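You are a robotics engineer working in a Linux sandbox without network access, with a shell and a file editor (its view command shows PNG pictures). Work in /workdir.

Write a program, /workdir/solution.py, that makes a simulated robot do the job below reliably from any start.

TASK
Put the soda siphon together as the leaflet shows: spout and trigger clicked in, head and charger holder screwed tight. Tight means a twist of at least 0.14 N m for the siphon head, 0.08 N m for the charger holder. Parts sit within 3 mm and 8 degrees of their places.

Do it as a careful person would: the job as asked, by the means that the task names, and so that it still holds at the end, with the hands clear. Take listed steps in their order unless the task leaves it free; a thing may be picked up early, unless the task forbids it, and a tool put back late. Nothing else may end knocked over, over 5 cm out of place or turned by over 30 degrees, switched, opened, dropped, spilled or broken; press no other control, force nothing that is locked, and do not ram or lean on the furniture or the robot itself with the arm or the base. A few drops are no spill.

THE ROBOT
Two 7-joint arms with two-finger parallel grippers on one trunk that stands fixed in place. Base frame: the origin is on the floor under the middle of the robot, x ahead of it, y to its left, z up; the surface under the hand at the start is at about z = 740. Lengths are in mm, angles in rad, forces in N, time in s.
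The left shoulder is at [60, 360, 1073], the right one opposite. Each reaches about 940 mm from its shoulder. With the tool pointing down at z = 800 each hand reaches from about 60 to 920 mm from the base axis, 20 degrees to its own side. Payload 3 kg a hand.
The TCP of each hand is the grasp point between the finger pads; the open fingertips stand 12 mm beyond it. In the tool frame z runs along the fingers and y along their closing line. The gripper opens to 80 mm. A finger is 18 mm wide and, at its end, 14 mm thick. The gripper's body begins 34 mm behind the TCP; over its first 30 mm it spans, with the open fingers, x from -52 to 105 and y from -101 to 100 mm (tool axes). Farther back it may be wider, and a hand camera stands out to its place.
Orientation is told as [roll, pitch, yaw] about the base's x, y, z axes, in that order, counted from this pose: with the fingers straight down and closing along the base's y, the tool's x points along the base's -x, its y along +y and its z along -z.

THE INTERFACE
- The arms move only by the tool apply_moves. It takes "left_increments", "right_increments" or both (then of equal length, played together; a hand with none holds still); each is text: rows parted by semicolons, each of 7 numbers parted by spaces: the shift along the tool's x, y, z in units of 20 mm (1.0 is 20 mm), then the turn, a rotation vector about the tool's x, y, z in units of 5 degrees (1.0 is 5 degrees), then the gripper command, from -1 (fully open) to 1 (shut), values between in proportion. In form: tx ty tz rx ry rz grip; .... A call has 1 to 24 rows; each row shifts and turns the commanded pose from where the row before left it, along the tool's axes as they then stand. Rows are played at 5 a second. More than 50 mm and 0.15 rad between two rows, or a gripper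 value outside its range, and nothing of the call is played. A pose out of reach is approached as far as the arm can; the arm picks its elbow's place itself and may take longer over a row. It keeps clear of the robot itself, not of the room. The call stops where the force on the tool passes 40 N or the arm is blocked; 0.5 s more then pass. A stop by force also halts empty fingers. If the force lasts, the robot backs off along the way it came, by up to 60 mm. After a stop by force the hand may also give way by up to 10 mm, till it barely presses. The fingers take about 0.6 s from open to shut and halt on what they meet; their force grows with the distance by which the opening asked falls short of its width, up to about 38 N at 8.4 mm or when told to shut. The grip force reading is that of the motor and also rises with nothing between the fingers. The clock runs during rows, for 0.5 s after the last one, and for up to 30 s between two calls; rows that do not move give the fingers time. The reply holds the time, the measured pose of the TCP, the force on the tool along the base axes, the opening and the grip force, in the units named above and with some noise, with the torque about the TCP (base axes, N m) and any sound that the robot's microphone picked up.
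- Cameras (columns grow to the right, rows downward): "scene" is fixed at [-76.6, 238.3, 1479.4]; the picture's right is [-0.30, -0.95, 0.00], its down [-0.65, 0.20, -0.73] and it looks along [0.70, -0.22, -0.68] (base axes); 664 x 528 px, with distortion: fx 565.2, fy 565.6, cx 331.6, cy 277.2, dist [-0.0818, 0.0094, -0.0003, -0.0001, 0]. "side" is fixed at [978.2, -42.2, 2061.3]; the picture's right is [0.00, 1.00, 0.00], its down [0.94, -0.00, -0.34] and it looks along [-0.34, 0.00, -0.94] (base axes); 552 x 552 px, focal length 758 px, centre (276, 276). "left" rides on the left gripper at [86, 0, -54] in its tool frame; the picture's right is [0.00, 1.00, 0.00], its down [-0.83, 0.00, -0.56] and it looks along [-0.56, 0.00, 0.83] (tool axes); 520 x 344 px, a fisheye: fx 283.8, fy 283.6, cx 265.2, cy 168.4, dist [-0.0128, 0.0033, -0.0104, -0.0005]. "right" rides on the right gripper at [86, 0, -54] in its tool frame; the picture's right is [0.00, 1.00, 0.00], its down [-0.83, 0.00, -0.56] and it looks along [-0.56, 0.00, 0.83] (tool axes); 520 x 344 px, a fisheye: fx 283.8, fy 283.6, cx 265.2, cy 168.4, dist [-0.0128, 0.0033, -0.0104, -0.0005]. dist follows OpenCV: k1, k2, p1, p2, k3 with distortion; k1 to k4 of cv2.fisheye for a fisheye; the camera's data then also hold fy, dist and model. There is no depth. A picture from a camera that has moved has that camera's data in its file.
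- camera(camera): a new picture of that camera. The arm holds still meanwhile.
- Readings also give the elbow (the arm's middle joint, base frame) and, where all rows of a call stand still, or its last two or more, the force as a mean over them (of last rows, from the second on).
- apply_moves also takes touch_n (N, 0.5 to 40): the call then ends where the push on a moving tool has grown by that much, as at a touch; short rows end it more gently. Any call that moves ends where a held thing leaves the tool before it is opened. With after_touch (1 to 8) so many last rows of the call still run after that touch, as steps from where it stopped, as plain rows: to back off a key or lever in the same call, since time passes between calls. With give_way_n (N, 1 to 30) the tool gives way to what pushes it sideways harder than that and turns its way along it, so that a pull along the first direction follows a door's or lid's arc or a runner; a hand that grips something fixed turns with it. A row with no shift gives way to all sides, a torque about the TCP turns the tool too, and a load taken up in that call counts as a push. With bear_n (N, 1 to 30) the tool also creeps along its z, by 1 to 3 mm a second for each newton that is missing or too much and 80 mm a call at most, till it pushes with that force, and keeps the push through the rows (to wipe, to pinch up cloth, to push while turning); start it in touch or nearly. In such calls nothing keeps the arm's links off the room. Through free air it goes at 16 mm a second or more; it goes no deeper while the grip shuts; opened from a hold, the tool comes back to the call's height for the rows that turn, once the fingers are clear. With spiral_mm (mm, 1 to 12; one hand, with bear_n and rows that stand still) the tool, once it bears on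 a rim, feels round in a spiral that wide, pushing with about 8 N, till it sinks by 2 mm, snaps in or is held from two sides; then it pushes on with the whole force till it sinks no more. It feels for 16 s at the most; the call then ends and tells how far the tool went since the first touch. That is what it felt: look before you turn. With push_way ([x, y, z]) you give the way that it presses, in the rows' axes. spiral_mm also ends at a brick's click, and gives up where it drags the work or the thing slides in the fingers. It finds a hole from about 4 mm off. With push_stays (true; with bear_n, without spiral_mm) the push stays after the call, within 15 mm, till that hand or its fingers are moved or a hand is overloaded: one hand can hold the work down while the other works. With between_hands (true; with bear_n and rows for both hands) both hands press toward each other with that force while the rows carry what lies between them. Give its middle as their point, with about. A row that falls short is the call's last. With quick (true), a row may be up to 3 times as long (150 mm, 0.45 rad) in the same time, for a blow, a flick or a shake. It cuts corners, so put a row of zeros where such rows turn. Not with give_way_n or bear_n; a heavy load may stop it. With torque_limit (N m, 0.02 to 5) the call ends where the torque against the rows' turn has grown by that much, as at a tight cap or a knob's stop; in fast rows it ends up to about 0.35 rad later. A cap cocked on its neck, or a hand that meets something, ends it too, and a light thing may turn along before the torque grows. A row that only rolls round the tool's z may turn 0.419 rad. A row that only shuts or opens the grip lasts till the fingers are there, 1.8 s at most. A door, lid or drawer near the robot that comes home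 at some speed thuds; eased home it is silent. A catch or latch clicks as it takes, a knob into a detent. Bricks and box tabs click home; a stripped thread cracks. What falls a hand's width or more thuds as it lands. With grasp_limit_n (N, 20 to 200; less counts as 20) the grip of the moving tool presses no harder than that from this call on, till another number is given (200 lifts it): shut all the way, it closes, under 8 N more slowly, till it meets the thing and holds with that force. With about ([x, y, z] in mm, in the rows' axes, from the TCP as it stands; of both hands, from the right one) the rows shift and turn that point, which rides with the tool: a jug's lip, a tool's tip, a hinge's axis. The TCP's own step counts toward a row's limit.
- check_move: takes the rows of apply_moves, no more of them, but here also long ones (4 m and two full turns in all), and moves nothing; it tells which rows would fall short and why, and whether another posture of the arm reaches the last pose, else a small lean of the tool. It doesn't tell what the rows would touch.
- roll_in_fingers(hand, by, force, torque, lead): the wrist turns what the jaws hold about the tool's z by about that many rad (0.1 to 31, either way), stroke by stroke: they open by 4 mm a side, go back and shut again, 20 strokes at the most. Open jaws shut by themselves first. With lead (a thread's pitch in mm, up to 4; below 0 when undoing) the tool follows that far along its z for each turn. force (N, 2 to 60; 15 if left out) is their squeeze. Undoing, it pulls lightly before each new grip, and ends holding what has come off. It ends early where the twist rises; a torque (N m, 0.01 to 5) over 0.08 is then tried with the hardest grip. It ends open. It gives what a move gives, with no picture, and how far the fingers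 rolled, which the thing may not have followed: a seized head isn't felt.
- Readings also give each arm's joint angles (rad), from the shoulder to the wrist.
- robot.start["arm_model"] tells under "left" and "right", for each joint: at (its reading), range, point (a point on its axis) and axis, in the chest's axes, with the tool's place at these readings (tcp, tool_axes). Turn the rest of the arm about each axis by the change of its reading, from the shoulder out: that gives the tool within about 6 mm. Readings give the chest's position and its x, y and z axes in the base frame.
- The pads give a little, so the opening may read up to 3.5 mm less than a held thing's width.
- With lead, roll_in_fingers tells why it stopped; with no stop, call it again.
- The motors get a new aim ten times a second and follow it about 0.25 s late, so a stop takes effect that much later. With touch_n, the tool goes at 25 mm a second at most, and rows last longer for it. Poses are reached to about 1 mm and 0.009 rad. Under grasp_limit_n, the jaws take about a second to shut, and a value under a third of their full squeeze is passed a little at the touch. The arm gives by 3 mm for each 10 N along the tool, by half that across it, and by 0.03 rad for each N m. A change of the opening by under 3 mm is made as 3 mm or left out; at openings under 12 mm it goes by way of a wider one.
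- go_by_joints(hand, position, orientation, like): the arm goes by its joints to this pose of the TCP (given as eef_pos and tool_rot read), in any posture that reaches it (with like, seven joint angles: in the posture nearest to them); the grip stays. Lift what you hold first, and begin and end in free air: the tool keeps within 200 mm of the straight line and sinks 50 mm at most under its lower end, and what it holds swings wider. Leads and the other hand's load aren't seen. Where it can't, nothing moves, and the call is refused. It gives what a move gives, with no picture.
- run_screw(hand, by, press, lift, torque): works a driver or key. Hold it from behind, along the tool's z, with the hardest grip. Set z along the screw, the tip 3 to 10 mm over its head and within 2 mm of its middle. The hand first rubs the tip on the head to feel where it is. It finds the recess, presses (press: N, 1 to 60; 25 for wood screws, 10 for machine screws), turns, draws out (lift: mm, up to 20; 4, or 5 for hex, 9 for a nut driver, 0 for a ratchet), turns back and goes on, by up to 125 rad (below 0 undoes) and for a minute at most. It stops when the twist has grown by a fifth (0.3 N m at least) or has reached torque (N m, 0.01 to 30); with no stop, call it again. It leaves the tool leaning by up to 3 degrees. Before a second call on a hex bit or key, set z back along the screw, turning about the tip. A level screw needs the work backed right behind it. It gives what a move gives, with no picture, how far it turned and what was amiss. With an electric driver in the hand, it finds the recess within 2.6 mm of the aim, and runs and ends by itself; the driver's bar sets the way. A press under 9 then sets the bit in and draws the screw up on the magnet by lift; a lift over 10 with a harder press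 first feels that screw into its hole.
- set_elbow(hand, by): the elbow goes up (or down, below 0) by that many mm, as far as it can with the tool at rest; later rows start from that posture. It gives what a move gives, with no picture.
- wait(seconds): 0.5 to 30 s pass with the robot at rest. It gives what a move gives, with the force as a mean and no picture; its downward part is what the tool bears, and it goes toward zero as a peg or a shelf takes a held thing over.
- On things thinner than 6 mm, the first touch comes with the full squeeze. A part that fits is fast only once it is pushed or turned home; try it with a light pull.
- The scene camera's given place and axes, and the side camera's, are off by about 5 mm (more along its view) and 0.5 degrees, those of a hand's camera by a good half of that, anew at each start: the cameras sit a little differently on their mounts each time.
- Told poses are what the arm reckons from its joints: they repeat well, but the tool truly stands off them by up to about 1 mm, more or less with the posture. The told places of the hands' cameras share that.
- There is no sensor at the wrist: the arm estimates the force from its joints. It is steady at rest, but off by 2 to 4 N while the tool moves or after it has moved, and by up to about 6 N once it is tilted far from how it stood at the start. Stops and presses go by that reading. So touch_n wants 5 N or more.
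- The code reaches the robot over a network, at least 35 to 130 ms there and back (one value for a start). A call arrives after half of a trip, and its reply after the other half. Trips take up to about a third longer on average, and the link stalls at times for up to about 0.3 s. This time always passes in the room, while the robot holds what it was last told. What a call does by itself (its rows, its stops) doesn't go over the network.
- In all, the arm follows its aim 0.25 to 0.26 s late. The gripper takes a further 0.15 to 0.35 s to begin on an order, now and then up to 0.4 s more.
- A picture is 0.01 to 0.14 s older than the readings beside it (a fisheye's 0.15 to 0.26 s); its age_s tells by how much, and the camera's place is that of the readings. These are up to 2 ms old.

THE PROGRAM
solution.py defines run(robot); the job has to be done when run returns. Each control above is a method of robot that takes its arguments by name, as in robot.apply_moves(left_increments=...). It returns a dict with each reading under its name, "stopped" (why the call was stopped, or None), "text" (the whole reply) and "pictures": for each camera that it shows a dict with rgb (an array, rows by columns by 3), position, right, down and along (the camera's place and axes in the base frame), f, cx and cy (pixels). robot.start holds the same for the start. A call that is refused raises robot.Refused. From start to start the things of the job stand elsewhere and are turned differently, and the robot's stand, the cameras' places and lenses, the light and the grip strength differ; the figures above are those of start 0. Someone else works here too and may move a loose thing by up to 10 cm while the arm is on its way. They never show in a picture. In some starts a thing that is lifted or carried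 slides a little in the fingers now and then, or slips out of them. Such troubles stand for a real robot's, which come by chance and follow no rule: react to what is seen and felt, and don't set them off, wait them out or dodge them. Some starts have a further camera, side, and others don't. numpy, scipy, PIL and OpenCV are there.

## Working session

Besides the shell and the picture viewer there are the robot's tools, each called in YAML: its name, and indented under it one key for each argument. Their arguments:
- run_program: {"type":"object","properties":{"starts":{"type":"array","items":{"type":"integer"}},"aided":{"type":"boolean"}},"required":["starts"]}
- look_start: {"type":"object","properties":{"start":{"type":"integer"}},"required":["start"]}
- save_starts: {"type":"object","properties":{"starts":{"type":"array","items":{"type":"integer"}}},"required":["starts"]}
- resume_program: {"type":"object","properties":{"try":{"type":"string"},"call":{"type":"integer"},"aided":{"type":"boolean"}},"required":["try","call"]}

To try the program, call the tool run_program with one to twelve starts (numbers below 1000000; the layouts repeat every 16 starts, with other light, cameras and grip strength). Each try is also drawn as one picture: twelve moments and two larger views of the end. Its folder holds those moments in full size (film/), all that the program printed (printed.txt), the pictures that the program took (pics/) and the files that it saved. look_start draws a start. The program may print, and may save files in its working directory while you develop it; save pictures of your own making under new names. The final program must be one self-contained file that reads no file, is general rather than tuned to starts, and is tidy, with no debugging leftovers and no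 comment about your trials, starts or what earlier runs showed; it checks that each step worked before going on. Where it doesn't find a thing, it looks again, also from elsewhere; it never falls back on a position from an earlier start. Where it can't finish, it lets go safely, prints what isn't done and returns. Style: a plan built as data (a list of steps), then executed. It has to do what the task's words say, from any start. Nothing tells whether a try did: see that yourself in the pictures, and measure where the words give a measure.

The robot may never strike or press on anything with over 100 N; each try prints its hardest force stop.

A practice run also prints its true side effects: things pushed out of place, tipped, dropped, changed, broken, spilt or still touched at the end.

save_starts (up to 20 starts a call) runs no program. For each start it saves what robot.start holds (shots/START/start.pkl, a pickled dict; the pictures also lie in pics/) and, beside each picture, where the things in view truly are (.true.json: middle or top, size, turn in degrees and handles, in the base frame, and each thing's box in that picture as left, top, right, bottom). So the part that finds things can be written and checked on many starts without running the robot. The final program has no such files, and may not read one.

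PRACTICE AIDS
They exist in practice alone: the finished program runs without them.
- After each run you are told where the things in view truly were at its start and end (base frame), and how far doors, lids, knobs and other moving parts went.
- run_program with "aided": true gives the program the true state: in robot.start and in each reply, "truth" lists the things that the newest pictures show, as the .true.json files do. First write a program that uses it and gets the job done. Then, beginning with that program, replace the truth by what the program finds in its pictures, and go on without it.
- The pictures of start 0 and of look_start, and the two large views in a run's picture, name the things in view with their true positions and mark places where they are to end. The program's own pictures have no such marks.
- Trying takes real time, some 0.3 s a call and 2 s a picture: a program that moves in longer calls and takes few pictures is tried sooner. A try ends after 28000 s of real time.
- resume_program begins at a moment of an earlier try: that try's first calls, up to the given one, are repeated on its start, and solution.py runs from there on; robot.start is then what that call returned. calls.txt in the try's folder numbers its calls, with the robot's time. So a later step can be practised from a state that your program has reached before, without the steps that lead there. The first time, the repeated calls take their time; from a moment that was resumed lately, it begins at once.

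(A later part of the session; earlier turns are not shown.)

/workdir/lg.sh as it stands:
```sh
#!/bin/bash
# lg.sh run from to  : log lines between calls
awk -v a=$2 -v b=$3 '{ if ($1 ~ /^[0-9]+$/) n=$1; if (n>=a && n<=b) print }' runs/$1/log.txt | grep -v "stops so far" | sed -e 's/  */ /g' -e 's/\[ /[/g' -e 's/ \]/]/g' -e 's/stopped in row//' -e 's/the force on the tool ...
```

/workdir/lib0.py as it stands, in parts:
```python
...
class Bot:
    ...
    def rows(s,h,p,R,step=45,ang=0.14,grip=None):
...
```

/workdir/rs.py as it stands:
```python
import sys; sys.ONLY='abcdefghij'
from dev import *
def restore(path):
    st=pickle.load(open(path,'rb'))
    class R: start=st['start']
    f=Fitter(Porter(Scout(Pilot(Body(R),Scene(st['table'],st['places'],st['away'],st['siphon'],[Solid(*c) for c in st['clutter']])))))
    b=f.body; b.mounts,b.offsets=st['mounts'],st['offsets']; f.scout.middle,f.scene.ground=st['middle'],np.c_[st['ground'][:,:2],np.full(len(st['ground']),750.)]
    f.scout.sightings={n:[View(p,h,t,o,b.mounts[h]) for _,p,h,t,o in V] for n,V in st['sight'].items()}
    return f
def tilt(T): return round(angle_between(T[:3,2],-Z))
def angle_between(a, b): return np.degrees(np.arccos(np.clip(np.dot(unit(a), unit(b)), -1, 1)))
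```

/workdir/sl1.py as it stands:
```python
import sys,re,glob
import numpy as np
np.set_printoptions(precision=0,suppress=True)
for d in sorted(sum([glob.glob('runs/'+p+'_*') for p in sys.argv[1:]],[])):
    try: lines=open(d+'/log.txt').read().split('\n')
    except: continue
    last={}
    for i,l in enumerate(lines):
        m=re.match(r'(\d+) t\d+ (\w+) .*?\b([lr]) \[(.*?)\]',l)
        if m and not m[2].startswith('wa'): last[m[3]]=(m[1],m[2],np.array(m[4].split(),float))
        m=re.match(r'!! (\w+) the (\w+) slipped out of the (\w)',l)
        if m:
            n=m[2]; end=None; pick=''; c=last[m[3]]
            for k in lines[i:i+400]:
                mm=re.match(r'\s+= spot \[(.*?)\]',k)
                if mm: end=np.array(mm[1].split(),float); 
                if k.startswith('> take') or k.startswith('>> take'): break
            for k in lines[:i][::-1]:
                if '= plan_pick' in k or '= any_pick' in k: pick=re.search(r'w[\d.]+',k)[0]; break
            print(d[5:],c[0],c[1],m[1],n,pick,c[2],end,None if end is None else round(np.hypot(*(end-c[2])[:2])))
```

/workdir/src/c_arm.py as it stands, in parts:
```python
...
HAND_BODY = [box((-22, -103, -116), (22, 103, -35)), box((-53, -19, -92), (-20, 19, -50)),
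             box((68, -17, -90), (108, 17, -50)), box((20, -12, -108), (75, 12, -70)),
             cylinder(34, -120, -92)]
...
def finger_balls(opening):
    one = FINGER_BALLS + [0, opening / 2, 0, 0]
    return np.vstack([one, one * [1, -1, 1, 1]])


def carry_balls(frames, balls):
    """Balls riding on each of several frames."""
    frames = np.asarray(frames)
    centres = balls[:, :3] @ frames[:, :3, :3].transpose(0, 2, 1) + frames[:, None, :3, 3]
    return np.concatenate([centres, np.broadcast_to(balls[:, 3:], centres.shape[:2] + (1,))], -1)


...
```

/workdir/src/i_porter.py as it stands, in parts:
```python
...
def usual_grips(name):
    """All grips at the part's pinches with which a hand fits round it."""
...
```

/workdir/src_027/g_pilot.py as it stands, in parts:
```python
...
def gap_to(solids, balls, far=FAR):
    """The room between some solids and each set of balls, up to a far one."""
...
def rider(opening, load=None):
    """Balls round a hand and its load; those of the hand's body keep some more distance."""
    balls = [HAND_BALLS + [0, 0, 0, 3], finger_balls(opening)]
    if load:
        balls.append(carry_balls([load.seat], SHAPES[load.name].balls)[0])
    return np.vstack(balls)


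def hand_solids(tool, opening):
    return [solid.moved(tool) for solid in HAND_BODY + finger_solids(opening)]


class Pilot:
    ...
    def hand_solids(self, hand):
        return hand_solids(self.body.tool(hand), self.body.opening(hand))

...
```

View /workdir/runs/027_start46/film.png

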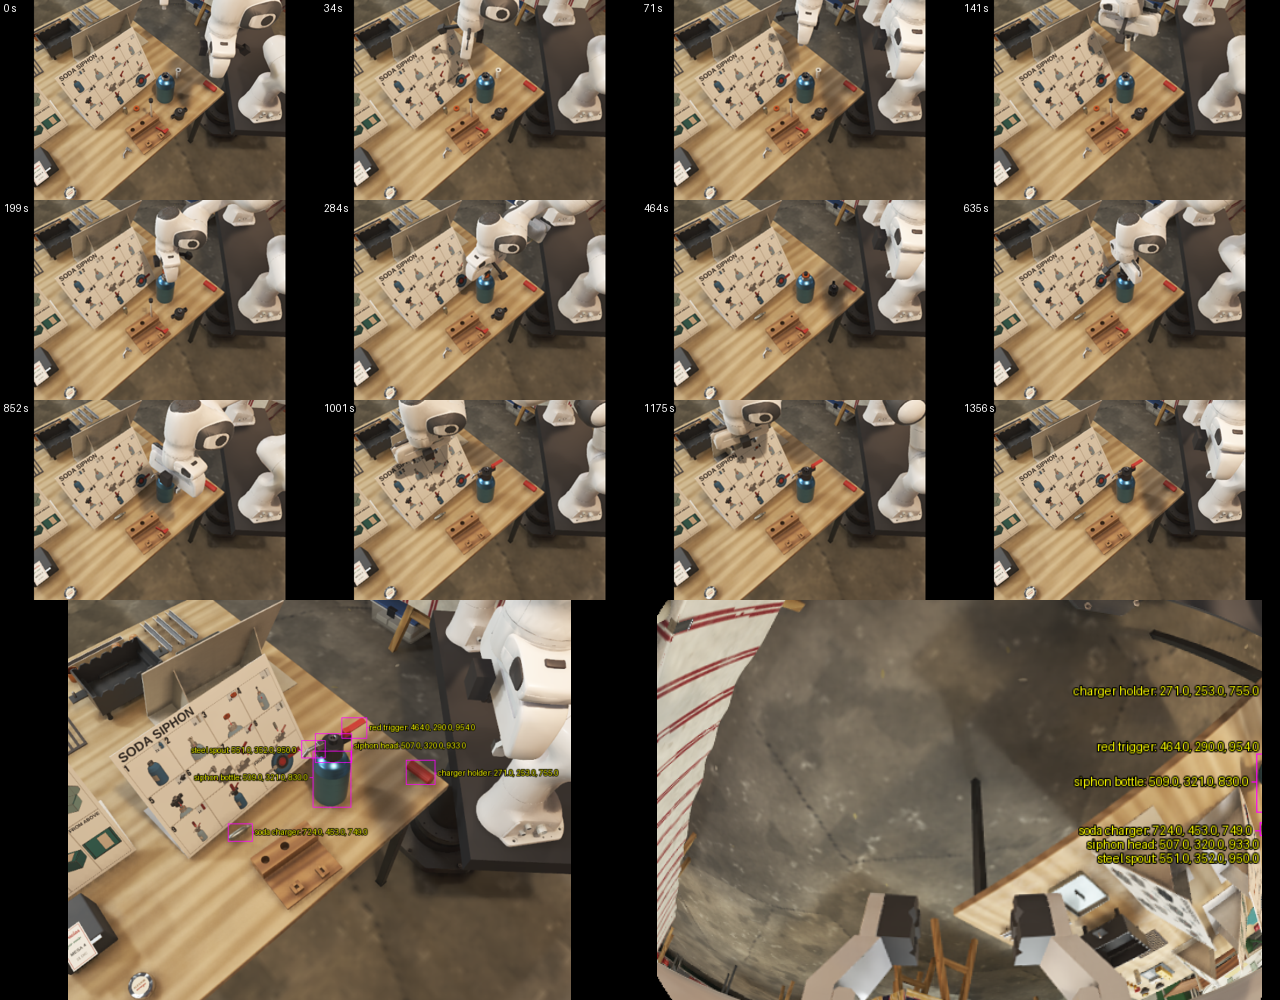

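```bash
cd /workdir && python3 sl1.py 018 019 020 021 022 023 024 | cut -c1-110; grep -n "T seal" runs/027_start37/log.txt | cut -c1-120 | tail -22; grep "====\|!!\|= plan_\|= any_pick\|heard\|= spot" runs/027_start37/log.txt | cut -c1-170 | sed -n 12,50p
```

```text
018_start16 123 go1 insert seal w29.8 [ 427. -106. 1090.] None None
018_start24 76 ap12 insert sleeve w30 [ 788.  -52. 1128.] [579. -81. 748.] 211
018_start24 597 ap12 set_down spout w28.4 [ 398.  -26. 1039.] [433.  -6. 749.] 40
018_start24 773 go1 insert charger w17.8 [ 751.   23. 1133.] [551.  -8. 750.] 203
018_start24 878 ap13 set_down charger w17.8 [389.  -6. 906.] [551.  -8. 750.] 162
019_start16 113 ap12 insert seal w29.8 [296.  91. 928.] [334.  42. 740.] 62
019_start17 202 ap5 take spout w17.8 [ 561. -161.  792.] [ 557. -161.  748.] 4
019_start18 228 ap12 set_down spout w17.8 [859. -59. 874.] [873. -46. 758.] 18
019_start22 226 go1 set_down trigger w17.8 [ 649.  -98. 1089.] [ 686. -131.  747.] 50
019_start23 76 ap12 insert sleeve w30 [ 688. -222. 1144.] [ 691. -221.  741.] 3
019_start23 106 go1 insert sleeve w30 [ 650. -208. 1145.] [ 647. -207.  750.] 4
021_start21 133 go1 set_down seal w29.8 [ 618. -175. 1092.] [594. -65. 744.] 112
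021_start21 590 ap12 insert charger w17.8 [ 730. -173. 1019.] [ 732. -175.  740.] 3
021_start23 76 ap5 take sleeve w30 [ 688. -221.  854.] [ 688. -221.  741.] 0
021_start23 240 ap5 take spout w28.4 [ 839. -198.  796.] [ 835. -192.  748.] 7
021_start24 232 ap12 insert head w49.8 [ 402.   16. 1105.] [398.  15. 740.] 4
021_start24 501 ap12 hand_over trigger w11.6 [ 654. -144.  969.] [ 626. -196.  748.] 59
021_start26 228 ap12 insert head w49.8 [ 465. -132.  912.] [ 675. -321.  785.] 283
023_start17 191 ap12 set_down spout w28.4 [ 561. -161.  905.] [ 512. -153.  748.] 50
023_start17 562 go1 hand_over trigger w11.6 [ 488.   59. 1098.] [542.  83. 748.] 59
023_start17 646 ap5 take charger w17.8 [ 669. -106.  839.] [ 669. -107.  740.] 1
023_start24 483 ap12 insert charger w17.8 [ 806.   77. 1127.] [772.  76. 749.] 34
023_start24 565 ap12 insert holder w29.6 [ 471. -113.  998.] [472. -98. 755.] 15
023_start26 468 ap12 hand_over spout w7.6 [ 472. -125.  910.] [501. -71. 747.] 61
023_start31 495 ap12 hand_over trigger w11.6 [ 641.   90. 1090.] None None
024_start32 529 ap9 insert holder w29.6 [420.   2. 965.] [489. -36. 755.] 78
024_start34 267 ap12 withdraw head w49.8 [ 563.   -8. 1110.] [563.  -9. 740.] 1
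024_start35 149 ap14 draw_in seal w29.8 [450. -59. 870.] [439. -54. 740.] 12
024_start35 601 ap14 draw_in holder w29.6 [340. -58. 891.] [331. -52. 755.] 11
024_start44 154 ap12 draw_in seal w29.8 [584. -74. 859.] [578. -78. 740.] 7
024_start44 185 ap12 insert seal w29.8 [576. -82. 925.] [ 561. -106.  740.] 29
024_start44 704 ap14 draw_in holder w29.6 [ 566. -102.  926.] [539. -31. 755.] 77
024_start45 114 ap12 set_down seal w29.8 [ 776. -128. 1092.] [918. -90. 740.] 147
024_start47 149 ap8 draw_in tube w17.8 [680. -84. 995.] [660.  13. 745.] 99
6:     T seal [639.0, -197.0, 744.0] -31.0 0 [740.0, 749.0]
169:     T seal [639.0, -197.0, 745.0] -30.0 0 [740.0, 749.0]
171:     T seal [639.0, -197.0, 790.0] -30.0 0 [785.0, 795.0]
178:     T seal [639.0, -196.0, 1079.0] -30.0 0 [1074.0, 1083.0]
182:     T seal [612.0, -171.0, 765.0] -19.0 77 [747.0, 783.0]
185:     T seal [604.0, -196.0, 744.0] -27.0 0 [740.0, 749.0]
218:     T seal [605.0, -195.0, 745.0] -27.0 2 [740.0, 751.0]
220:     T seal [605.0, -196.0, 790.0] -27.0 2 [785.0, 796.0]
227:     T seal [605.0, -199.0, 1080.0] -27.0 2 [1075.0, 1086.0]
229:     T seal [384.0, -64.0, 1080.0] -178.0 2 [1075.0, 1085.0]
231:     T seal [382.0, -65.0, 776.0] -177.0 2 [771.0, 781.0]
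233:     T seal [383.0, -64.0, 745.0] -177.0 1 [740.0, 750.0]
238:     T seal [383.0, -64.0, 744.0] -177.0 0 [740.0, 749.0]
267:     T seal [384.0, -63.0, 745.0] -179.0 1 [741.0, 750.0]
269:     T seal [383.0, -64.0, 790.0] -178.0 1 [785.0, 795.0]
272:     T seal [439.0, -160.0, 961.0] -178.0 1 [956.0, 966.0]
275:     T seal [571.0, -162.0, 755.0] 135.0 89 [737.0, 773.0]
278:     T seal [576.0, -168.0, 754.0] 135.0 90 [733.0, 776.0]
==== put the sleeve into the bottle's neck (after call 67)
   = plan_pick sleeve right tilt 15 merit -1.5 -4.4 w30 final True firm True cpu1
==== put the seal into the neck (after call 105)
   = any_pick seal right tilt 15 merit -5.2 w29.8 firm True at [-0.1 -0.4  7.9] cpu4
   = plan_pick seal right tilt 15 merit -5.2 -inf w29.8 final False firm True cpu5
   = plan_drop [382.4 -62.4 756.5] z[0.07, -0.25, -0.97] yaw-75.0 merit -3.4 cpu5
     | heard: thud
!! set_down the seal slipped out of the right hand
   = spot [ 604.3 -195.5  739.7] z[0.0, 0.0, 1.0] yaw0.0 cpu1
   = any_pick seal right tilt 15 merit -1.5 w29.8 firm True at [ 0.1 -0.4  7.9] cpu4
   = plan_pick seal right tilt 15 merit -1.5 -inf w29.8 final False firm True cpu6
   = plan_drop [381.3 -63.1 756.5] z[0.18, -0.18, -0.97] yaw-45.0 merit -3.4 cpu5
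   = spot [383.  -64.3 739.5] z[0.0, 0.0, 1.0] yaw0.0 cpu1
   = plan_pick seal right tilt 0 merit 0.0 -3.4 w29.8 final True firm True cpu4
     | heard: thud
!! draw_in the seal slipped out of the right hand
   = spot False cpu2
   = spot False cpu2
   = spot False cpu2
   = spot False cpu2
   = spot False cpu2
   = spot False cpu2
==== take the hands clear (after call 408)
```

```bash
cd /workdir && n=$(grep -o "screw the head tight (after call [0-9]*" runs/027_start33/log.txt | grep -o "[0-9]*$"); echo $n; awk '/==== screw the head/,/==== click the spout/' runs/027_start33/log.txt | grep "T bottle\|!!\|= stroke\|bear_\|STOP" | cut -c1-175 | tail -75
```

```text
295
345 t654 ap8 bear_=15 torqu=0.8 l [ 405.7 -207.3  937. ] [  0.2   0.7 128.2] F [1.6, -1.9, 12.8] Mz 0.06 op 49.8 ff 31.7 q7 -2.78 
     T bottle [406.0, -207.0, 830.0] -30.0 0 [740.0, 920.0]
346 t655 ap1 bear_=15 torqu=0.8 l [ 405.6 -207.5  936.9] [  0.2   0.7 110.4] F [1.0, -0.4, 17.1] Mz -0.02 op 49.8 ff 32.1 q7 -3.07 
   = stroke None turned 725 cpu0
     T bottle [405.0, -207.0, 830.0] -30.0 0 [740.0, 921.0]
     T bottle [405.0, -206.0, 830.0] -30.0 1 [740.0, 921.0]
     T bottle [406.0, -207.0, 830.0] -30.0 0 [740.0, 920.0]
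     T bottle [405.0, -207.0, 830.0] -30.0 0 [740.0, 920.0]
360 t673 ap8 bear_=15 torqu=0.8 l [ 406.1 -207.4  936.1] [ -0.1   0.3 125.4] F [2.1, 0.5, 14.5] Mz -0.02 op 49.8 ff 32.2 q7 -2.77 
361 t674 ap1 bear_=15 torqu=0.8 l [ 405.9 -207.5  936. ] [ -0.1   0.3 107. ] F [1.9, -0.4, 14.9] Mz -0.01 op 49.8 ff 31.7 q7 -3.07 
   = stroke None turned 908 cpu0
     T bottle [405.0, -207.0, 830.0] -31.0 0 [740.0, 920.0]
     T bottle [405.0, -207.0, 830.0] -31.0 0 [740.0, 921.0]
     T bottle [405.0, -207.0, 830.0] -31.0 0 [740.0, 920.0]
372 t691 ap6 bear_=15 torqu=0.8 l [ 406.3 -207.2  935.5] [  0.1   0.2 160.5] F [0.4, 2.1, 16.9] Mz 0.0 op 49.8 ff 31.6 q7 -2.17 
373 t692 ap4 bear_=19 l [ 406.3 -207.3  935.5] [  0.1   0.3 160.6] F [0.0, 3.2, 19.0] Mz 0.0 op 49.8 ff 32.2 q7 -2.17 
374 t693 ap4 bear_=24 l [ 406.4 -207.5  935.5] [  0.1   0.5 160.6] F [-1.0, 5.0, 22.8] Mz 0.03 op 49.8 ff 32.0 q7 -2.17 
     T bottle [406.0, -207.0, 830.0] -31.0 0 [740.0, 920.0]
375 t698 ap18 bear_=24 torqu=0.8 l [ 406.3 -208.3  934.7] [ -0.3   0.9 108.4] F [-0.5, 3.5, 25.3] Mz 0.49 op 49.8 ff 31.9 q7 -3.01 
     T bottle [406.0, -208.0, 830.0] -32.0 0 [740.0, 920.0]
   = stroke None turned 1087 cpu0
     T bottle [406.0, -207.0, 830.0] -32.0 0 [740.0, 921.0]
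     T bottle [406.0, -208.0, 830.0] -32.0 0 [740.0, 920.0]
386 t713 ap4 bear_=19 l [ 406.5 -207.9  935.5] [ -0.3  -0.3 -71.8] F [-1.9, 4.3, 19.1] Mz 0.08 op 49.8 ff 32.2 q7 -0.09 
387 t714 ap4 bear_=24 l [ 406.6 -208.3  935.4] [ -0.3  -0.6 -71.8] F [-2.0, 5.2, 24.0] Mz 0.09 op 49.8 ff 32.3 q7 -0.09 
388 t715 ap2 bear_=24 torqu=0.8 l [ 408.7 -209.4  935.2] [  0.   -0.9 -77.4] F [2.6, 2.9, 21.7] Mz 0.28 op 49.8 ff 32.3 q7 -0.18 
     T bottle [408.0, -210.0, 830.0] -38.0 0 [740.0, 920.0]
389 t716 ap2 bear_=24 torqu=0.8 l [ 407.3 -210.8  934.7] [  0.3  -1.  -83.3] F [0.9, -0.2, 22.8] Mz 0.46 op 49.8 ff 31.4 q7 -0.27 
     T bottle [407.0, -211.0, 830.0] -43.0 0 [740.0, 920.0]
390 t717 ap2 bear_=24 torqu=0.8 l [ 407.  -210.5  933.4] [  0.   -1.1 -89.4] F [-0.2, 1.9, 22.0] Mz 0.31 op 49.6 ff 31.7 q7 -0.38 
     T bottle [407.0, -211.0, 830.0] -47.0 0 [740.0, 920.0]
391 t719 ap2 bear_=24 torqu=0.8 l [ 406.6 -210.6  932.6] [  0.1  -1.  -95.5] F [-2.7, 0.1, 22.8] Mz 0.23 op 49.4 ff 30.7 q7 -0.47 
     T bottle [406.0, -211.0, 830.0] -52.0 0 [740.0, 920.0]
   = stroke 0.24833333333333332 turned 1111 cpu0
     T bottle [406.0, -211.0, 830.0] -53.0 0 [740.0, 920.0]
     T bottle [406.0, -210.0, 830.0] -53.0 0 [740.0, 921.0]
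     T bottle [409.0, -211.0, 832.0] -53.0 2 [739.0, 924.0]
     T bottle [415.0, -210.0, 830.0] -52.0 0 [740.0, 920.0]
!! watch the right hand finds no place to watch from
406 t739 ap4 bear_=19 l [ 416.  -211.8  936.5] [  0.1  -0.6 -91.2] F [-3.2, 4.2, 18.5] Mz 0.16 op 49.8 ff 31.9 q7 -0.56 
     T bottle [416.0, -211.0, 830.0] -52.0 0 [740.0, 921.0]
407 t740 ap4 bear_=24 l [ 416.2 -212.3  936.5] [  0.1  -0.9 -91.2] F [-3.8, 5.3, 24.9] Mz 0.18 op 49.8 ff 32.3 q7 -0.57 
408 t741 ap2 bear_=24 torqu=0.8 l [ 418.5 -211.9  936.3] [  0.5  -1.2 -96.7] F [1.6, 3.4, 23.1] Mz 0.08 op 49.8 ff 32.3 q7 -0.66 
     T bottle [419.0, -211.0, 830.0] -57.0 0 [740.0, 920.0]
409 t742 ap2 bear_=24 torqu=0.8 l [ 417.8 -213.7  935.7] [   0.7   -1.2 -102.5] F [2.9, -0.8, 20.6] Mz 0.36 op 49.8 ff 31.6 q7 -0.75 
     T bottle [418.0, -213.0, 830.0] -62.0 0 [740.0, 920.0]
410 t743 ap2 bear_=24 torqu=0.8 l [ 416.8 -213.7  933.6] [   0.6   -1.1 -108.9] F [0.5, -0.3, 22.8] Mz 0.24 op 49.8 ff 31.0 q7 -0.85 
     T bottle [417.0, -213.0, 830.0] -67.0 0 [740.0, 920.0]
411 t744 ap2 bear_=24 torqu=0.8 l [ 417.4 -213.3  931.9] [   0.9   -0.7 -114.4] F [0.4, -0.7, 19.6] Mz 0.35 op 49.4 ff 31.8 q7 -0.94 
     T bottle [417.0, -213.0, 830.0] -69.0 0 [740.0, 920.0]
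412 t745 ap2 bear_=24 torqu=0.8 l [ 417.7 -213.6  931.6] [   1.3   -0.8 -120.3] F [0.5, 0.7, 23.9] Mz 0.48 op 49.4 ff 31.2 q7 -1.03 
     T bottle [417.0, -214.0, 830.0] -74.0 0 [740.0, 920.0]
413 t746 ap2 bear_=24 torqu=0.8 l [ 418.5 -213.8  931.6] [   1.5   -0.5 -126.5] F [1.5, -0.9, 23.9] Mz 0.31 op 49.1 ff 31.0 q7 -1.13 
     T bottle [418.0, -215.0, 830.0] -79.0 0 [740.0, 920.0]
   = stroke 0.21 turned 1146 cpu0
     T bottle [417.0, -215.0, 830.0] -79.0 0 [740.0, 920.0]
     T bottle [416.0, -213.0, 830.0] -79.0 0 [740.0, 920.0]
     T bottle [419.0, -215.0, 832.0] -79.0 2 [739.0, 924.0]
     T bottle [426.0, -218.0, 830.0] -79.0 0 [740.0, 920.0]
!! watch the right hand finds no place to watch from
     T bottle [426.0, -219.0, 830.0] -79.0 0 [740.0, 920.0]
428 t766 ap4 bear_=19 l [ 426.1 -219.8  934.5] [  -0.2   -0.3 -118.7] F [-2.9, 4.8, 18.6] Mz -0.01 op 49.8 ff 31.7 q7 -1.06 
429 t768 ap4 bear_=24 l [ 426.  -220.3  934.5] [   0.    -0.5 -118.8] F [-2.9, 6.5, 24.5] Mz 0.01 op 49.8 ff 32.5 q7 -1.06 
     T bottle [426.0, -219.0, 830.0] -79.0 0 [740.0, 921.0]
430 t769 ap2 bear_=24 torqu=0.8 l [ 428.4 -220.5  934. ] [   0.3   -0.6 -123.9] F [-0.7, 2.1, 22.0] Mz 0.3 op 49.8 ff 32.4 q7 -1.15 
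     T bottle [429.0, -220.0, 830.0] -84.0 0 [740.0, 920.0]
431 t770 ap2 bear_=24 torqu=0.8 l [ 427.5 -221.7  932.4] [   0.1   -0.5 -130.5] F [1.1, -0.5, 22.2] Mz 0.11 op 49.8 ff 31.7 q7 -1.25 
     T bottle [428.0, -221.0, 830.0] -89.0 0 [740.0, 920.0]
432 t771 ap2 bear_=24 torqu=0.8 l [ 427.1 -221.5  932.4] [   0.    -0.5 -136. ] F [-0.7, -0.5, 23.2] Mz 0.52 op 49.6 ff 31.3 q7 -1.34 
     T bottle [428.0, -221.0, 830.0] -94.0 0 [740.0, 920.0]
433 t772 ap2 bear_=24 torqu=0.8 l [ 426.4 -221.5  932.5] [   0.1   -0.5 -142.4] F [-0.4, -2.1, 22.7] Mz 0.37 op 49.6 ff 32.0 q7 -1.45 
     T bottle [427.0, -221.0, 830.0] -101.0 0 [740.0, 920.0]
   = stroke 0.3333333333333333 turned 1170 cpu0
     T bottle [427.0, -220.0, 830.0] -101.0 0 [740.0, 921.0]
     T bottle [427.0, -221.0, 830.0] -101.0 0 [740.0, 920.0]
```

```bash
cd /workdir && awk '/==== click the spout/,/==== click the trigger/' runs/027_start43/log.txt | grep "!!\|= plan_\|track spout\|> hand_over\|grasp=\|T spout" | cut -c1-200 | head -90
```

```text
   = plan_pick spout right tilt 45 merit -4.8 -15.3 w28.4 final False firm True cpu2
414 t702 ap1 grasp=200 r [362.4  61.6 756.8] [   0.3   45.2 -174.6] F [0.1, -2.6, 3.0] Mz 0.21 op 29.4 ff 26.9 q7 -0.45 
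     T spout [365.0, 62.0, 812.0] -174.0 90 [785.0, 838.0]
     T spout [365.0, 12.0, 837.0] -174.0 90 [810.0, 863.0]
>> hand_over right
     T spout [364.0, 13.0, 1102.0] -174.0 90 [1076.0, 1128.0]
     T spout [519.0, -70.0, 1201.0] -34.0 39 [1173.0, 1229.0]
     T spout [519.0, -69.0, 1201.0] -33.0 39 [1173.0, 1229.0]
   track spout 0.65 mid [ 517.9  -70.5 1202.7] [ 529.7  -61.3 1190.6] z[0.12, 0.61, 0.78] yaw143.7 moved [-0.6 -1.   0.5] [-0.6 -0.8 -5.7]
!! hand_over the spout leaves no room for the left hand
   = plan_drop [327.9  -9.5 756.7] z[0.4, -0.66, -0.63] yaw-59.9 merit -15.3 cpu12
     T spout [330.0, -13.0, 1097.0] 121.0 89 [1071.0, 1124.0]
     T spout [330.0, -14.0, 795.0] 121.0 89 [768.0, 821.0]
     T spout [330.0, -13.0, 766.0] 121.0 89 [740.0, 793.0]
     T spout [330.0, -14.0, 766.0] 121.0 90 [740.0, 792.0]
   = plan_pick spout right tilt 45 merit -4.7 -15.3 w28.4 final False firm True cpu1
460 t809 ap1 grasp=200 r [328.6 -12.2 756.2] [ -0.3  44.8 119.8] F [1.0, -0.5, 4.0] Mz -0.02 op 29.2 ff 27.4 q7 -0.33 
     T spout [330.0, -14.0, 766.0] 121.0 89 [740.0, 793.0]
     T spout [331.0, -15.0, 812.0] 121.0 88 [786.0, 839.0]
     T spout [380.0, -16.0, 982.0] 121.0 88 [955.0, 1008.0]
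     T spout [526.0, -102.0, 1149.0] 120.0 89 [1123.0, 1176.0]
     T spout [576.0, -103.0, 1174.0] 120.0 89 [1148.0, 1201.0]
>> hand_over right
     T spout [515.0, -72.0, 1191.0] -48.0 48 [1175.0, 1206.0]
     T spout [515.0, -72.0, 1191.0] -48.0 48 [1176.0, 1206.0]
     T spout [515.0, -72.0, 1191.0] -48.0 48 [1175.0, 1206.0]
   track spout 0.68 mid [ 514.3  -71.4 1191. ] [ 530.   -60.2 1189.8] z[-0.5, 0.55, 0.67] yaw129.6 moved [-0.4  0.2  0.2] [-1.1  0.6 -2.2]
475 t842 ap1 grasp=200 l [ 523.7  -51.6 1200.4] [  49.3   -8.2 -150.4] F [3.3, -0.3, 4.7] Mz -0.07 op 22.1 ff 27.4 q7 -2.53 
     T spout [514.0, -71.0, 1190.0] -48.0 48 [1175.0, 1206.0]
     T spout [515.0, -72.0, 1191.0] -48.0 48 [1176.0, 1206.0]
!! hand_over the left hand missed the spout
     T spout [515.0, -72.0, 1191.0] -48.0 48 [1175.0, 1206.0]
   = plan_drop [328.7  -9.3 758. ] z[0.37, -0.63, -0.68] yaw-61.8 merit -15.3 cpu10
     T spout [331.0, -13.0, 1099.0] 119.0 90 [1073.0, 1126.0]
     T spout [332.0, -8.0, 766.0] 113.0 90 [740.0, 792.0]
!! set_down the spout slipped out of the right hand
   = plan_pick spout right tilt 45 merit -8.8 -19.3 w28.4 final False firm True cpu1
508 t921 ap1 grasp=200 r [331.   -5.2 757.6] [ -0.2  45.3 112.5] F [1.1, 0.2, 3.7] Mz -0.05 op 29.4 ff 27.4 q7 -0.32 
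     T spout [331.0, -8.0, 810.0] 113.0 90 [784.0, 836.0]
     T spout [375.0, 17.0, 836.0] 113.0 90 [809.0, 862.0]
>> hand_over right
     T spout [373.0, 17.0, 1102.0] 113.0 90 [1075.0, 1128.0]
     T spout [512.0, -65.0, 1197.0] -59.0 41 [1175.0, 1219.0]
     T spout [512.0, -66.0, 1197.0] -59.0 41 [1175.0, 1219.0]
   track spout 0.67 mid [ 511.4  -65.  1196.8] [ 529.2  -60.5 1190.7] z[-0.03, 0.65, 0.76] yaw119.2 moved [-1.  -0.2  0.8] [-1.2  0.4 -1.5]
     T spout [512.0, -65.0, 1197.0] -59.0 41 [1175.0, 1219.0]
521 t949 ap1 grasp=200 l [ 530.2  -50.4 1202.4] [  42.1  -24.5 -171.2] F [2.3, -0.3, 2.5] Mz -0.18 op 23.3 ff 27.4 q7 -2.61 
     T spout [512.0, -65.0, 1196.0] -59.0 41 [1174.0, 1219.0]
     T spout [512.0, -65.0, 1197.0] -59.0 41 [1175.0, 1219.0]
!! hand_over the left hand missed the spout
     T spout [512.0, -66.0, 1197.0] -59.0 41 [1174.0, 1219.0]
   = plan_drop [327.9 -10.5 757. ] z[0.63, -0.35, -0.69] yaw-31.6 merit -15.3 cpu11
     T spout [512.0, -65.0, 1197.0] -59.0 41 [1175.0, 1219.0]
     T spout [331.0, -13.0, 1096.0] 149.0 89 [1070.0, 1123.0]
     T spout [330.0, -10.0, 793.0] 150.0 89 [766.0, 819.0]
     T spout [331.0, -11.0, 766.0] 149.0 89 [740.0, 793.0]
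     T spout [330.0, -11.0, 766.0] 149.0 90 [740.0, 792.0]
   = plan_pick spout right tilt 45 merit -4.8 -15.3 w28.4 final False firm True cpu2
557 t1039 ap1 grasp=200 r [328.2 -10.2 757.7] [ -0.4  45.1 149.8] F [0.6, -0.1, 3.8] Mz -0.01 op 29.2 ff 27.5 q7 -0.35 
     T spout [330.0, -11.0, 766.0] 149.0 88 [740.0, 793.0]
     T spout [329.0, -11.0, 811.0] 150.0 88 [785.0, 838.0]
     T spout [379.0, -10.0, 982.0] 150.0 88 [955.0, 1008.0]
     T spout [526.0, -95.0, 1073.0] 150.0 88 [1046.0, 1099.0]
     T spout [575.0, -95.0, 1097.0] 150.0 88 [1071.0, 1124.0]
>> hand_over right
     T spout [523.0, -75.0, 1201.0] -6.0 41 [1174.0, 1228.0]
   track spout 0.64 mid [ 522.6  -74.5 1202. ] [ 529.9  -60.9 1190.3] z[-0.29, 0.61, 0.74] yaw173.2 moved [-0.3 -0.5  0.9] [-0.1 -0.2 -1.4]
571 t1070 ap1 grasp=200 l [ 526.8  -50.2 1200.5] [  36.6  -43.2 -123.7] F [0.2, 0.9, 1.6] Mz -0.2 op 21.2 ff 26.9 q7 -2.01 
!! hand_over the left hand missed the spout
>> hand_over right
     T spout [518.0, -74.0, 1194.0] -38.0 23 [1175.0, 1214.0]
   track spout 0.75 mid [ 517.2  -72.7 1195.4] [ 530.6  -59.7 1190.4] z[-0.19, 0.36, 0.91] yaw140.4 moved [0.4 0.1 0.1] [ 0.3 -0.3 -0.5]
584 t1091 ap1 grasp=200 l [ 531.4  -51.6 1201.7] [-34.7  48.4  23.4] F [3.0, 1.2, 0.8] Mz -0.16 op 13.7 ff 27.6 q7 0.86 
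     T spout [517.0, -74.0, 1195.0] -39.0 23 [1175.0, 1214.0]
     T spout [517.0, -74.0, 1195.0] -39.0 23 [1176.0, 1215.0]
     T spout [462.0, -79.0, 1089.0] 9.0 2 [1073.0, 1105.0]
     T spout [463.0, -80.0, 983.0] 9.0 2 [967.0, 999.0]
   track spout 0.60 mid [462.8 -79.3 983.3] [459.4 -60.3 981.4] z[-0.02, -0.03, 1.0] yaw-169.9 moved [ 0.2 -1.   0.2] [-1.4  1.2  1.2]
     T spout [461.0, -78.0, 968.0] 8.0 1 [953.0, 983.0]
   track spout 0.63 mid [461.  -77.3 968.7] [457.9 -58.3 966.5] z[-0.0, -0.01, 1.0] yaw-170.7 moved [ 0.1 -0.2  0.6] [-0.8  0.4  0. ]
     T spout [460.0, -77.0, 963.0] 8.0 1 [948.0, 978.0]
     T spout [460.0, -78.0, 956.0] 8.0 1 [941.0, 972.0]
     T spout [460.0, -78.0, 952.0] 8.0 1 [936.0, 967.0]
     T spout [460.0, -78.0, 951.0] 8.0 1 [936.0, 967.0]
     T spout [460.0, -78.0, 952.0] 8.0 1 [936.0, 967.0]
     T spout [460.0, -77.0, 952.0] 8.0 1 [936.0, 967.0]
     T spout [460.0, -79.0, 950.0] 8.0 5 [933.0, 967.0]
   track spout 0.65 mid [459.9 -79.1 951.2] [457.5 -59.9 950. ] z[-0.02, -0.07, 1.0] yaw-173.0 moved [ 0.6 -0.7  2.8] [-3.6  1.5 -1.6]
     T spout [460.0, -79.0, 950.0] 8.0 4 [933.0, 967.0]
     T spout [461.0, -82.0, 950.0] 8.0 1 [934.0, 965.0]
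```

```bash
cd /workdir && ./lg.sh 027_start33 391 405 170 | grep -v "T s\|T tube\|look" | head -50; ./lg.sh 027_start33 433 445 170 | grep -v "T s\|T tube\|look" | head -30; grep -c . runs/027_start33/log.txt; grep "T bottle" runs/027_start33/log.txt | tail -40 | awk '{print $3,$4,$5,$6,$7}' | uniq | tr '\n' '|'
```

```text
391 t719 ap2 bear_=24 torqu=0.8 l [406.6 -210.6 932.6] [0.1 -1. -95.5] F [-2.7, 0.1, 22.8] Mz 0.23 op 49.4 ff 30.7 q7 -0.47 
 T bottle [406.0, -211.0, 830.0] -52.0 0 [740.0, 920.0]
 T head [406.0, -209.0, 933.0] -2.0 0 [905.0, 961.0]
 = stroke 0.24833333333333332 turned 1111 cpu0
392 t720 ap2 l [406.3 -210.1 932.6] [0.1 -0.9 -96.] F [-0.1, -3.8, 9.9] Mz -0.05 op 49.4 ff 31.6 q7 -0.48 
 T bottle [406.0, -211.0, 830.0] -53.0 0 [740.0, 920.0]
393 t720 ap1 l [406.1 -209.2 932.6] [0.1 -0.7 -96.1] F [1.1, -3.0, 3.5] Mz -0.12 op 49.6 ff 31.1 q7 -0.48 
 T bottle [406.0, -210.0, 830.0] -53.0 0 [740.0, 921.0]
 T head [406.0, -208.0, 933.0] -2.0 0 [905.0, 961.0]
394 t722 ap1 l [406. -209.3 932.8] [0.1 -0.7 -96.1] F [-0.6, 0.1, 0.8] Mz -0.12 op 65.3 ff 0.1 q7 -0.48 
 T bottle [409.0, -211.0, 832.0] -53.0 2 [739.0, 924.0]
 T head [413.0, -209.0, 934.0] -2.0 2 [905.0, 964.0]
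395 t723 ap3 l [406.3 -207.4 976.] [-0.1 -0.2 -96.1] F [0.4, -0.1, -0.7] Mz -0.08 op 65.5 ff 0.1 q7 -0.5 
 T bottle [415.0, -210.0, 830.0] -52.0 0 [740.0, 920.0]
 T head [415.0, -208.0, 933.0] -1.0 0 [905.0, 961.0]
> watch left
!! watch the right hand finds no place to watch from
> recover
>> withdraw
396 t726 ap6 l [406. -206.7 1087.2] [-0.1 -0.2 -96.1] F [1.0, -0.6, -0.8] Mz -0.05 op 65.5 ff 0.1 q7 -0.54 
397 t727 go1 l [406.6 -206. 1087.4] [-0.2 -0.1 -95.7] F [1.1, -0.4, -0.3] Mz 0.08 op 65.5 ff 0.0 q7 -0.64 
398 t729 ap5 l [406.2 -207.6 980.5] [0.3 0.2 -95.7] F [0.0, 0.1, 0.5] Mz 0.14 op 65.5 ff 0.0 q7 -0.63 
399 t730 ap1 l [406.1 -207.5 980.6] [0.3 0.2 -95.7] F [0.1, 0.1, 0.5] Mz 0.14 op 65.5 ff 0.1 q7 -0.63 
 track head 0.65 mid [415.6 -208.4 933.4] [415.5 -210.4 905.4] z[0.0, 0.0, 1.0] yaw178.8 moved [9.5 -2.9 0.3] [0. 0. 4.4]
402 t732 ap1 l [405.6 -207.9 980.5] [0.3 0.2 -91.1] F [0.0, -0.1, -0.3] Mz 0.08 op 65.5 ff 0.0 q7 -0.55 
403 t734 ap3 touch=10 l [415.7 -210.6 952.4] [-0.2 0.1 -91.2] F [-0.4, -0.2, 1.2] Mz -0.18 op 65.5 ff 0.0 q7 -0.57 
404 t736 ap6 touch=7 l [415.9 -210.7 936.5] [0. -0.4 -91.2] F [-0.1, -0.3, 1.4] Mz 0.12 op 65.5 ff 0.0 q7 -0.56 
405 t737 ap1 grasp=200 l [415.4 -210.8 936.5] [0.1 -0.4 -91.2] F [-0.9, 0.2, 1.4] Mz 0.15 op 49.8 ff 32.5 q7 -0.56 
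 T head [416.0, -208.0, 933.0] -1.0 0 [905.0, 961.0]
> stroke left head
433 t772 ap2 bear_=24 torqu=0.8 l [426.4 -221.5 932.5] [0.1 -0.5 -142.4] F [-0.4, -2.1, 22.7] Mz 0.37 op 49.6 ff 32.0 q7 -1.45 
 T bottle [427.0, -221.0, 830.0] -101.0 0 [740.0, 920.0]
 T head [428.0, -220.0, 933.0] -50.0 0 [905.0, 961.0]
 = stroke 0.3333333333333333 turned 1170 cpu0
434 t773 ap2 l [426.4 -221.3 932.6] [0.1 -0.5 -142.4] F [-0.1, -2.5, 12.8] Mz 0.28 op 49.6 ff 31.7 q7 -1.44 
435 t774 ap2 l [425.7 -220.1 932.8] [0.5 -0.6 -142.4] F [1.6, -2.5, 3.4] Mz 0.21 op 49.6 ff 31.5 q7 -1.45 
 T bottle [427.0, -220.0, 830.0] -101.0 0 [740.0, 921.0]
 T head [428.0, -218.0, 933.0] -50.0 0 [905.0, 962.0]
436 t776 ap1 l [425.8 -220.2 932.8] [0.4 -0.6 -142.4] F [0.6, -0.3, -0.4] Mz 0.18 op 65.5 ff 0.1 q7 -1.45 
 T bottle [427.0, -221.0, 830.0] -101.0 0 [740.0, 920.0]
 T head [428.0, -219.0, 933.0] -50.0 0 [905.0, 961.0]
437 t777 ap4 l [426.6 -218.6 975.1] [-0.1 -0.5 -142.4] F [-0.4, 0.2, -1.6] Mz 0.08 op 65.5 ff 0.0 q7 -1.45 
 T head [428.0, -220.0, 933.0] -50.0 0 [905.0, 961.0]
> watch left
438 t779 ap1 r [300.1 -520.1 1252.7] [-0.1 0.1 0.1] F [0.3, 1.2, 0.9] Mz -0.17 op 79.8 ff 0.1 q7 -0.57 
439 t782 go1 r [614.8 -407.5 1089.] [-0.2 -30.9 135.2] F [1.0, -1.5, 1.9] Mz -0.05 op 79.8 ff 0.1 q7 -2.59 
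440 t784 ap5 r [571.1 -365.1 1060.7] [0.1 -30.5 134.9] F [0.5, -0.9, 2.2] Mz -0.15 op 79.8 ff 0.1 q7 -2.56 
 = watch 340 cpu1
 track head 0.53 mid [428.7 -219.6 933.6] [427.1 -220.9 905.6] z[0.0, 0.0, 1.0] yaw129.4 moved [1.1 -1.9 0.5] [0. 0. 1.6]
 track head 0.54 mid [428.8 -219.4 933.8] [427.2 -220.4 905.8] z[0.0, -0.01, 1.0] yaw129.3 moved [0.1 0.5 0.1] [-0.4 -0.5 -0.]
 = misfit head 0.5 mm high, 0.5 mm aside and 1 degrees askew
==== click the spout in (after call 444)
> insert spout
>> plan_pick
 = plan_pick spout left tilt 5 merit -1.9 -10.4 w7.6 final False firm True cpu1
>> take spout
445 t791 ap3 r [614.7 -407.2 1062.7] [0.3 -31.1 134.8] F [0.1, -1.4, 3.0] Mz -0.19 op 79.8 ff 0.0 q7 -2.6 
1668
[406.0, -210.0, 830.0] -53.0 0|[409.0, -211.0, 832.0] -53.0 2|[415.0, -210.0, 830.0] -52.0 0|[416.0, -211.0, 830.0] -52.0 0|[419.0, -211.0, 830.0] -57.0 0|[418.0, -213.0, 830.0] -62.0 0|[417.0, -213.0, 830.0] -67.0 0|[417.0, -213.0, 830.0] -69.0 0|[417.0, -214.0, 830.0] -74.0 0|[418.0, -215.0, 830.0] -79.0 0|[417.0, -215.0, 830.0] -79.0 0|[416.0, -213.0, 830.0] -79.0 0|[419.0, -215.0, 832.0] -79.0 2|[426.0, -218.0, 830.0] -79.0 0|[426.0, -219.0, 830.0] -79.0 0|[429.0, -220.0, 830.0] -84.0 0|[428.0, -221.0, 830.0] -89.0 0|[428.0, -221.0, 830.0] -94.0 0|[427.0, -221.0, 830.0] -101.0 0|[427.0, -220.0, 830.0] -101.0 0|[427.0, -221.0, 830.0] -101.0 0|[426.0, -221.0, 830.0] -101.0 0|[425.0, -222.0, 830.0] -101.0 0|[426.0, -221.0, 830.0] -100.0 0|[426.0, -222.0, 830.0] -101.0 0|[426.0, -221.0, 830.0] -101.0 0|[426.0, -222.0, 830.0] -101.0 0|[428.0, -220.0, 831.0] -101.0 2|[443.0, -211.0, 830.0] -100.0 0|[444.0, -211.0, 830.0] -100.0 0|[444.0, -212.0, 830.0] -100.0 0|[444.0, -211.0, 830.0] -100.0 0|[444.0, -212.0, 830.0] -101.0 0|[444.0, -212.0, 830.0] -106.0 0|[445.0, -213.0, 830.0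] -112.0 0|[444.0, -213.0, 830.0] -118.0 0|[444.0, -212.0, 830.0] -118.0 0|[443.0, -212.0, 830.0] -118.0 0|[443.0, -213.0, 830.0] -118.0 0|
```

```bash
cd /workdir && cat > bt2.py <<'EOF'
import sys,re,glob
import numpy as np
for d in sorted(sum([glob.glob('runs/'+p+'_*') for p in sys.argv[1:]],[])):
    step='';last='';P=None
    for l in open(d+'/log.txt'):
        if l.startswith('===='): step=l[5:30]
        elif re.match(r'\d+ t\d+ ',l): last=l.strip()[:125]
        m=re.match(r'\s+T bottle \[(.*?)\] (\S+) (\S+)',l)
        if m:
            p=np.array(m[1].split(','),float)
            if float(m[3])>=2 or (P is not None and np.hypot(*(p-P)[:2])>5): print(d[5:],step,'|',p[:2]-P[:2],m[3],'|',last)
            P=p
EOF
python3 bt2.py 023 024 027
```

```text
023_start17 screw the head tight (aft | [ 1. -3.] 2 | 460 t816 ap1  r [ 405.8 -210.4  932.4] [-0.4 -0.4 27.2] F [-1.0, 3.2, -0.9] Mz 0.03 op 65.5 ff 0.1 q7 -0.08
023_start17 screw the head tight (aft | [ 3. -8.] 0 | 461 t818 ap3  r [ 403.9 -211.2  976. ] [ 0.1  0.  27.2] F [-0.4, 1.0, -2.4] Mz -0.25 op 65.5 ff 0.1 q7 -0.1
023_start24 screw the head tight (aft | [-2. -3.] 2 | 328 t586 ap1  l [297.6 -67.9 933.3] [  0.1   0.1 137.3] F [0.3, -2.0, -1.3] Mz 0.11 op 65.5 ff 0.0 q7 -2.91
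023_start24 screw the head tight (aft | [-5. -3.] 0 | 329 t587 ap4  l [296.8 -67.1 976.2] [ -0.2  -0.2 137.3] F [0.2, -1.0, -1.3] Mz -0.27 op 65.5 ff 0.0 q7 -2.74
023_start30 screw the head tight (aft | [ 2. -3.] 2 | 317 t513 ap1  l [510.1 324.5 934. ] [  -0.1    0.1 -148.6] F [-1.7, 1.3, 2.2] Mz -0.15 op 65.5 ff 0.0 q7 -2.54
023_start31 screw the head tight (aft | [ 3. -1.] 2 | 308 t510 ap1  l [457.1 -22.6 933. ] [   0.4    0.  -118.2] F [-1.2, -0.8, -1.1] Mz -0.01 op 65.5 ff 0.0 q7 -1.03
024_start34 screw the head tight (aft | [-4.  2.] 2 | 420 t752 ap1  l [446.8 -76.1 933.4] [  -0.4    0.3 -117.7] F [1.9, -1.0, 2.0] Mz 0.14 op 65.5 ff 0.1 q7 -0.95
024_start35 screw the head tight (aft | [3. 0.] 2 | 427 t733 ap1  l [ 502.2 -149.3  932.5] [  0.2  -0.7 -88.6] F [-0.1, -0.3, -1.0] Mz 0.19 op 65.3 ff 0.1 q7 -0.51
024_start35 screw the head tight (aft | [6. 2.] 0 | 428 t734 ap3  l [ 501.6 -147.1  973.7] [ -0.1  -0.3 -88.5] F [0.3, -0.6, -0.4] Mz 0.14 op 65.5 ff 0.2 q7 -0.53
027_start33 screw the head tight (aft | [ 3. -1.] 2 | 394 t722 ap1  l [ 406.  -209.3  932.8] [  0.1  -0.7 -96.1] F [-0.6, 0.1, 0.8] Mz -0.12 op 65.3 ff 0.1 q7 -0.48
027_start33 screw the head tight (aft | [6. 1.] 0 | 395 t723 ap3  l [ 406.3 -207.4  976. ] [ -0.1  -0.2 -96.1] F [0.4, -0.1, -0.7] Mz -0.08 op 65.5 ff 0.1 q7 -0.5
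027_start33 screw the head tight (aft | [ 3. -2.] 2 | 416 t750 ap1  l [ 416.8 -211.7  932.2] [   1.2   -0.4 -127.1] F [-0.2, -1.1, 0.4] Mz 0.05 op 65.9 ff 0.0 q7 -1.14
027_start33 screw the head tight (aft | [ 7. -3.] 0 | 417 t751 ap3  l [ 415.4 -210.9  973.8] [   0.6   -0.2 -127.1] F [0.5, 0.1, -1.7] Mz 0.04 op 66.1 ff 0.1 q7 -1.15
027_start33 screw the holder tight (a | [2. 2.] 2 | 703 t1231 ap1  l [ 426.6 -221.2 1014.9] [ -0.1  -0.1 121.2] F [-0.9, -1.5, 3.1] Mz 0.09 op 45.1 ff 0.0 q7 -2.98
027_start33 screw the holder tight (a | [15.  9.] 0 | 704 t1233 ap4  l [ 426.3 -221.7 1058.2] [  0.2  -0.2 121.2] F [0.6, 1.0, -1.3] Mz -0.13 op 45.1 ff 0.0 q7 -3.0
```

```bash
cd /workdir && cat > hg1.py <<'EOF'
from rs import *
for name in ('spout','trigger','head','sleeve','tube','holder','charger','seal'):
    G=usual_grips(name); choice=[g for g in G if g.final]
    seen=set(); rows={}
    for given in G:
        if given.kind in seen or given.final: continue
        seen.add(given.kind)
        balls=rider(choice[0].span)
        solids=hand_solids(given.pose,given.width)+hand_solids(given.pose,given.span)[len(HAND_BODY):]
        P=[g.pose for g in choice]
        g1=gap_to(solids,carry_balls(P,np.vstack([balls,balls-[0,0,30,0]])),6)
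        g2=gap_to(solids,carry_balls(P,finger_balls(choice[0].width)),6)
        rows.setdefault(given.width,[]).append(((g1>2).sum(),((g1>2)&(g2>2)).sum(),((g1>2)&(g2>0.5)).sum(),g1.max(),np.minimum(g1,g2).max()))
    for w,r in rows.items():
        r=np.array(r); print(name,w,'givers',len(r),'with takeover: now',(r[:,0]>0).sum(),'closed>2',(r[:,1]>0).sum(),'closed>.5',(r[:,2]>0).sum(),'best gaps',np.round(np.percentile(r[r[:,0]>0][:,3],50),1) if (r[:,0]>0).any() else None,np.round(np.percentile(r[r[:,0]>0][:,4],50),1) if (r[:,0]>0).any() else None)
EOF
python3 hg1.py; for s in 42 46; do grep -B8 -A22 "leaves no room" runs/027_start$s/log.txt | grep "track\|!!\|hand_over\|plan_\|grasp" | cut -c1-190; done
```

```text
spout 13.4 givers 64 with takeover: now 0 closed>2 0 closed>.5 0 best gaps None None
spout 7.6 givers 86 with takeover: now 74 closed>2 74 closed>.5 74 best gaps 6.0 6.0
spout 28.4 givers 318 with takeover: now 26 closed>2 0 closed>.5 4 best gaps 3.2 -1.3
trigger 13.6 givers 56 with takeover: now 0 closed>2 0 closed>.5 0 best gaps None None
trigger 11.6 givers 104 with takeover: now 100 closed>2 100 closed>.5 100 best gaps 6.0 6.0
trigger 4.8 givers 2 with takeover: now 2 closed>2 2 closed>.5 2 best gaps 6.0 6.0
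trigger 28.9 givers 250 with takeover: now 14 closed>2 0 closed>.5 0 best gaps 2.7 -1.2
head 49.8 givers 36 with takeover: now 0 closed>2 0 closed>.5 0 best gaps None None
head 16.4 givers 26 with takeover: now 22 closed>2 22 closed>.5 22 best gaps 6.0 6.0
head 13.4 givers 26 with takeover: now 22 closed>2 22 closed>.5 22 best gaps 6.0 6.0
head 42 givers 28 with takeover: now 28 closed>2 28 closed>.5 28 best gaps 6.0 6.0
sleeve 30 givers 10 with takeover: now 5 closed>2 4 closed>.5 4 best gaps 6.0 6.0
sleeve 19.8 givers 85 with takeover: now 68 closed>2 68 closed>.5 68 best gaps 6.0 6.0
tube 17.8 givers 24 with takeover: now 3 closed>2 1 closed>.5 1 best gaps 3.6 0.4
tube 9 givers 38 with takeover: now 35 closed>2 35 closed>.5 35 best gaps 6.0 6.0
holder 29.6 givers 39 with takeover: now 28 closed>2 26 closed>.5 26 best gaps 6.0 6.0
charger 17.8 givers 48 with takeover: now 16 closed>2 4 closed>.5 7 best gaps 3.9 0.1
seal 29.8 givers 115 with takeover: now 46 closed>2 45 closed>.5 46 best gaps 6.0 6.0
   track trigger 0.52 mid [ 510.1 -176.8 1191.3] [ 529.8 -180.7 1189.4] z[-0.38, -0.56, 0.74] yaw74.1 moved [ 0.4 -0.3 -1.2] [ 1.3  4.9 -0.3]
!! hand_over the trigger leaves no room for the right hand
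>>> plan_drop left
   = plan_drop [ 633.4 -138.7  756.6] z[0.0, 0.02, -1.0] yaw148.8 merit -8.0 cpu1
   track spout 0.59 mid [ 487.5  205.3 1184.4] [ 469.5  202.  1190.5] z[0.47, -0.58, 0.67] yaw-94.9 moved [-0.8  1.5  0.1] [ 0.4 -1.9 -0.7]
!! hand_over the spout leaves no room for the right hand
>>> plan_drop left
   = plan_drop [352.7 267.1 755.3] z[-0.03, -0.07, -1.0] yaw-179.8 merit -10.9 cpu3
```

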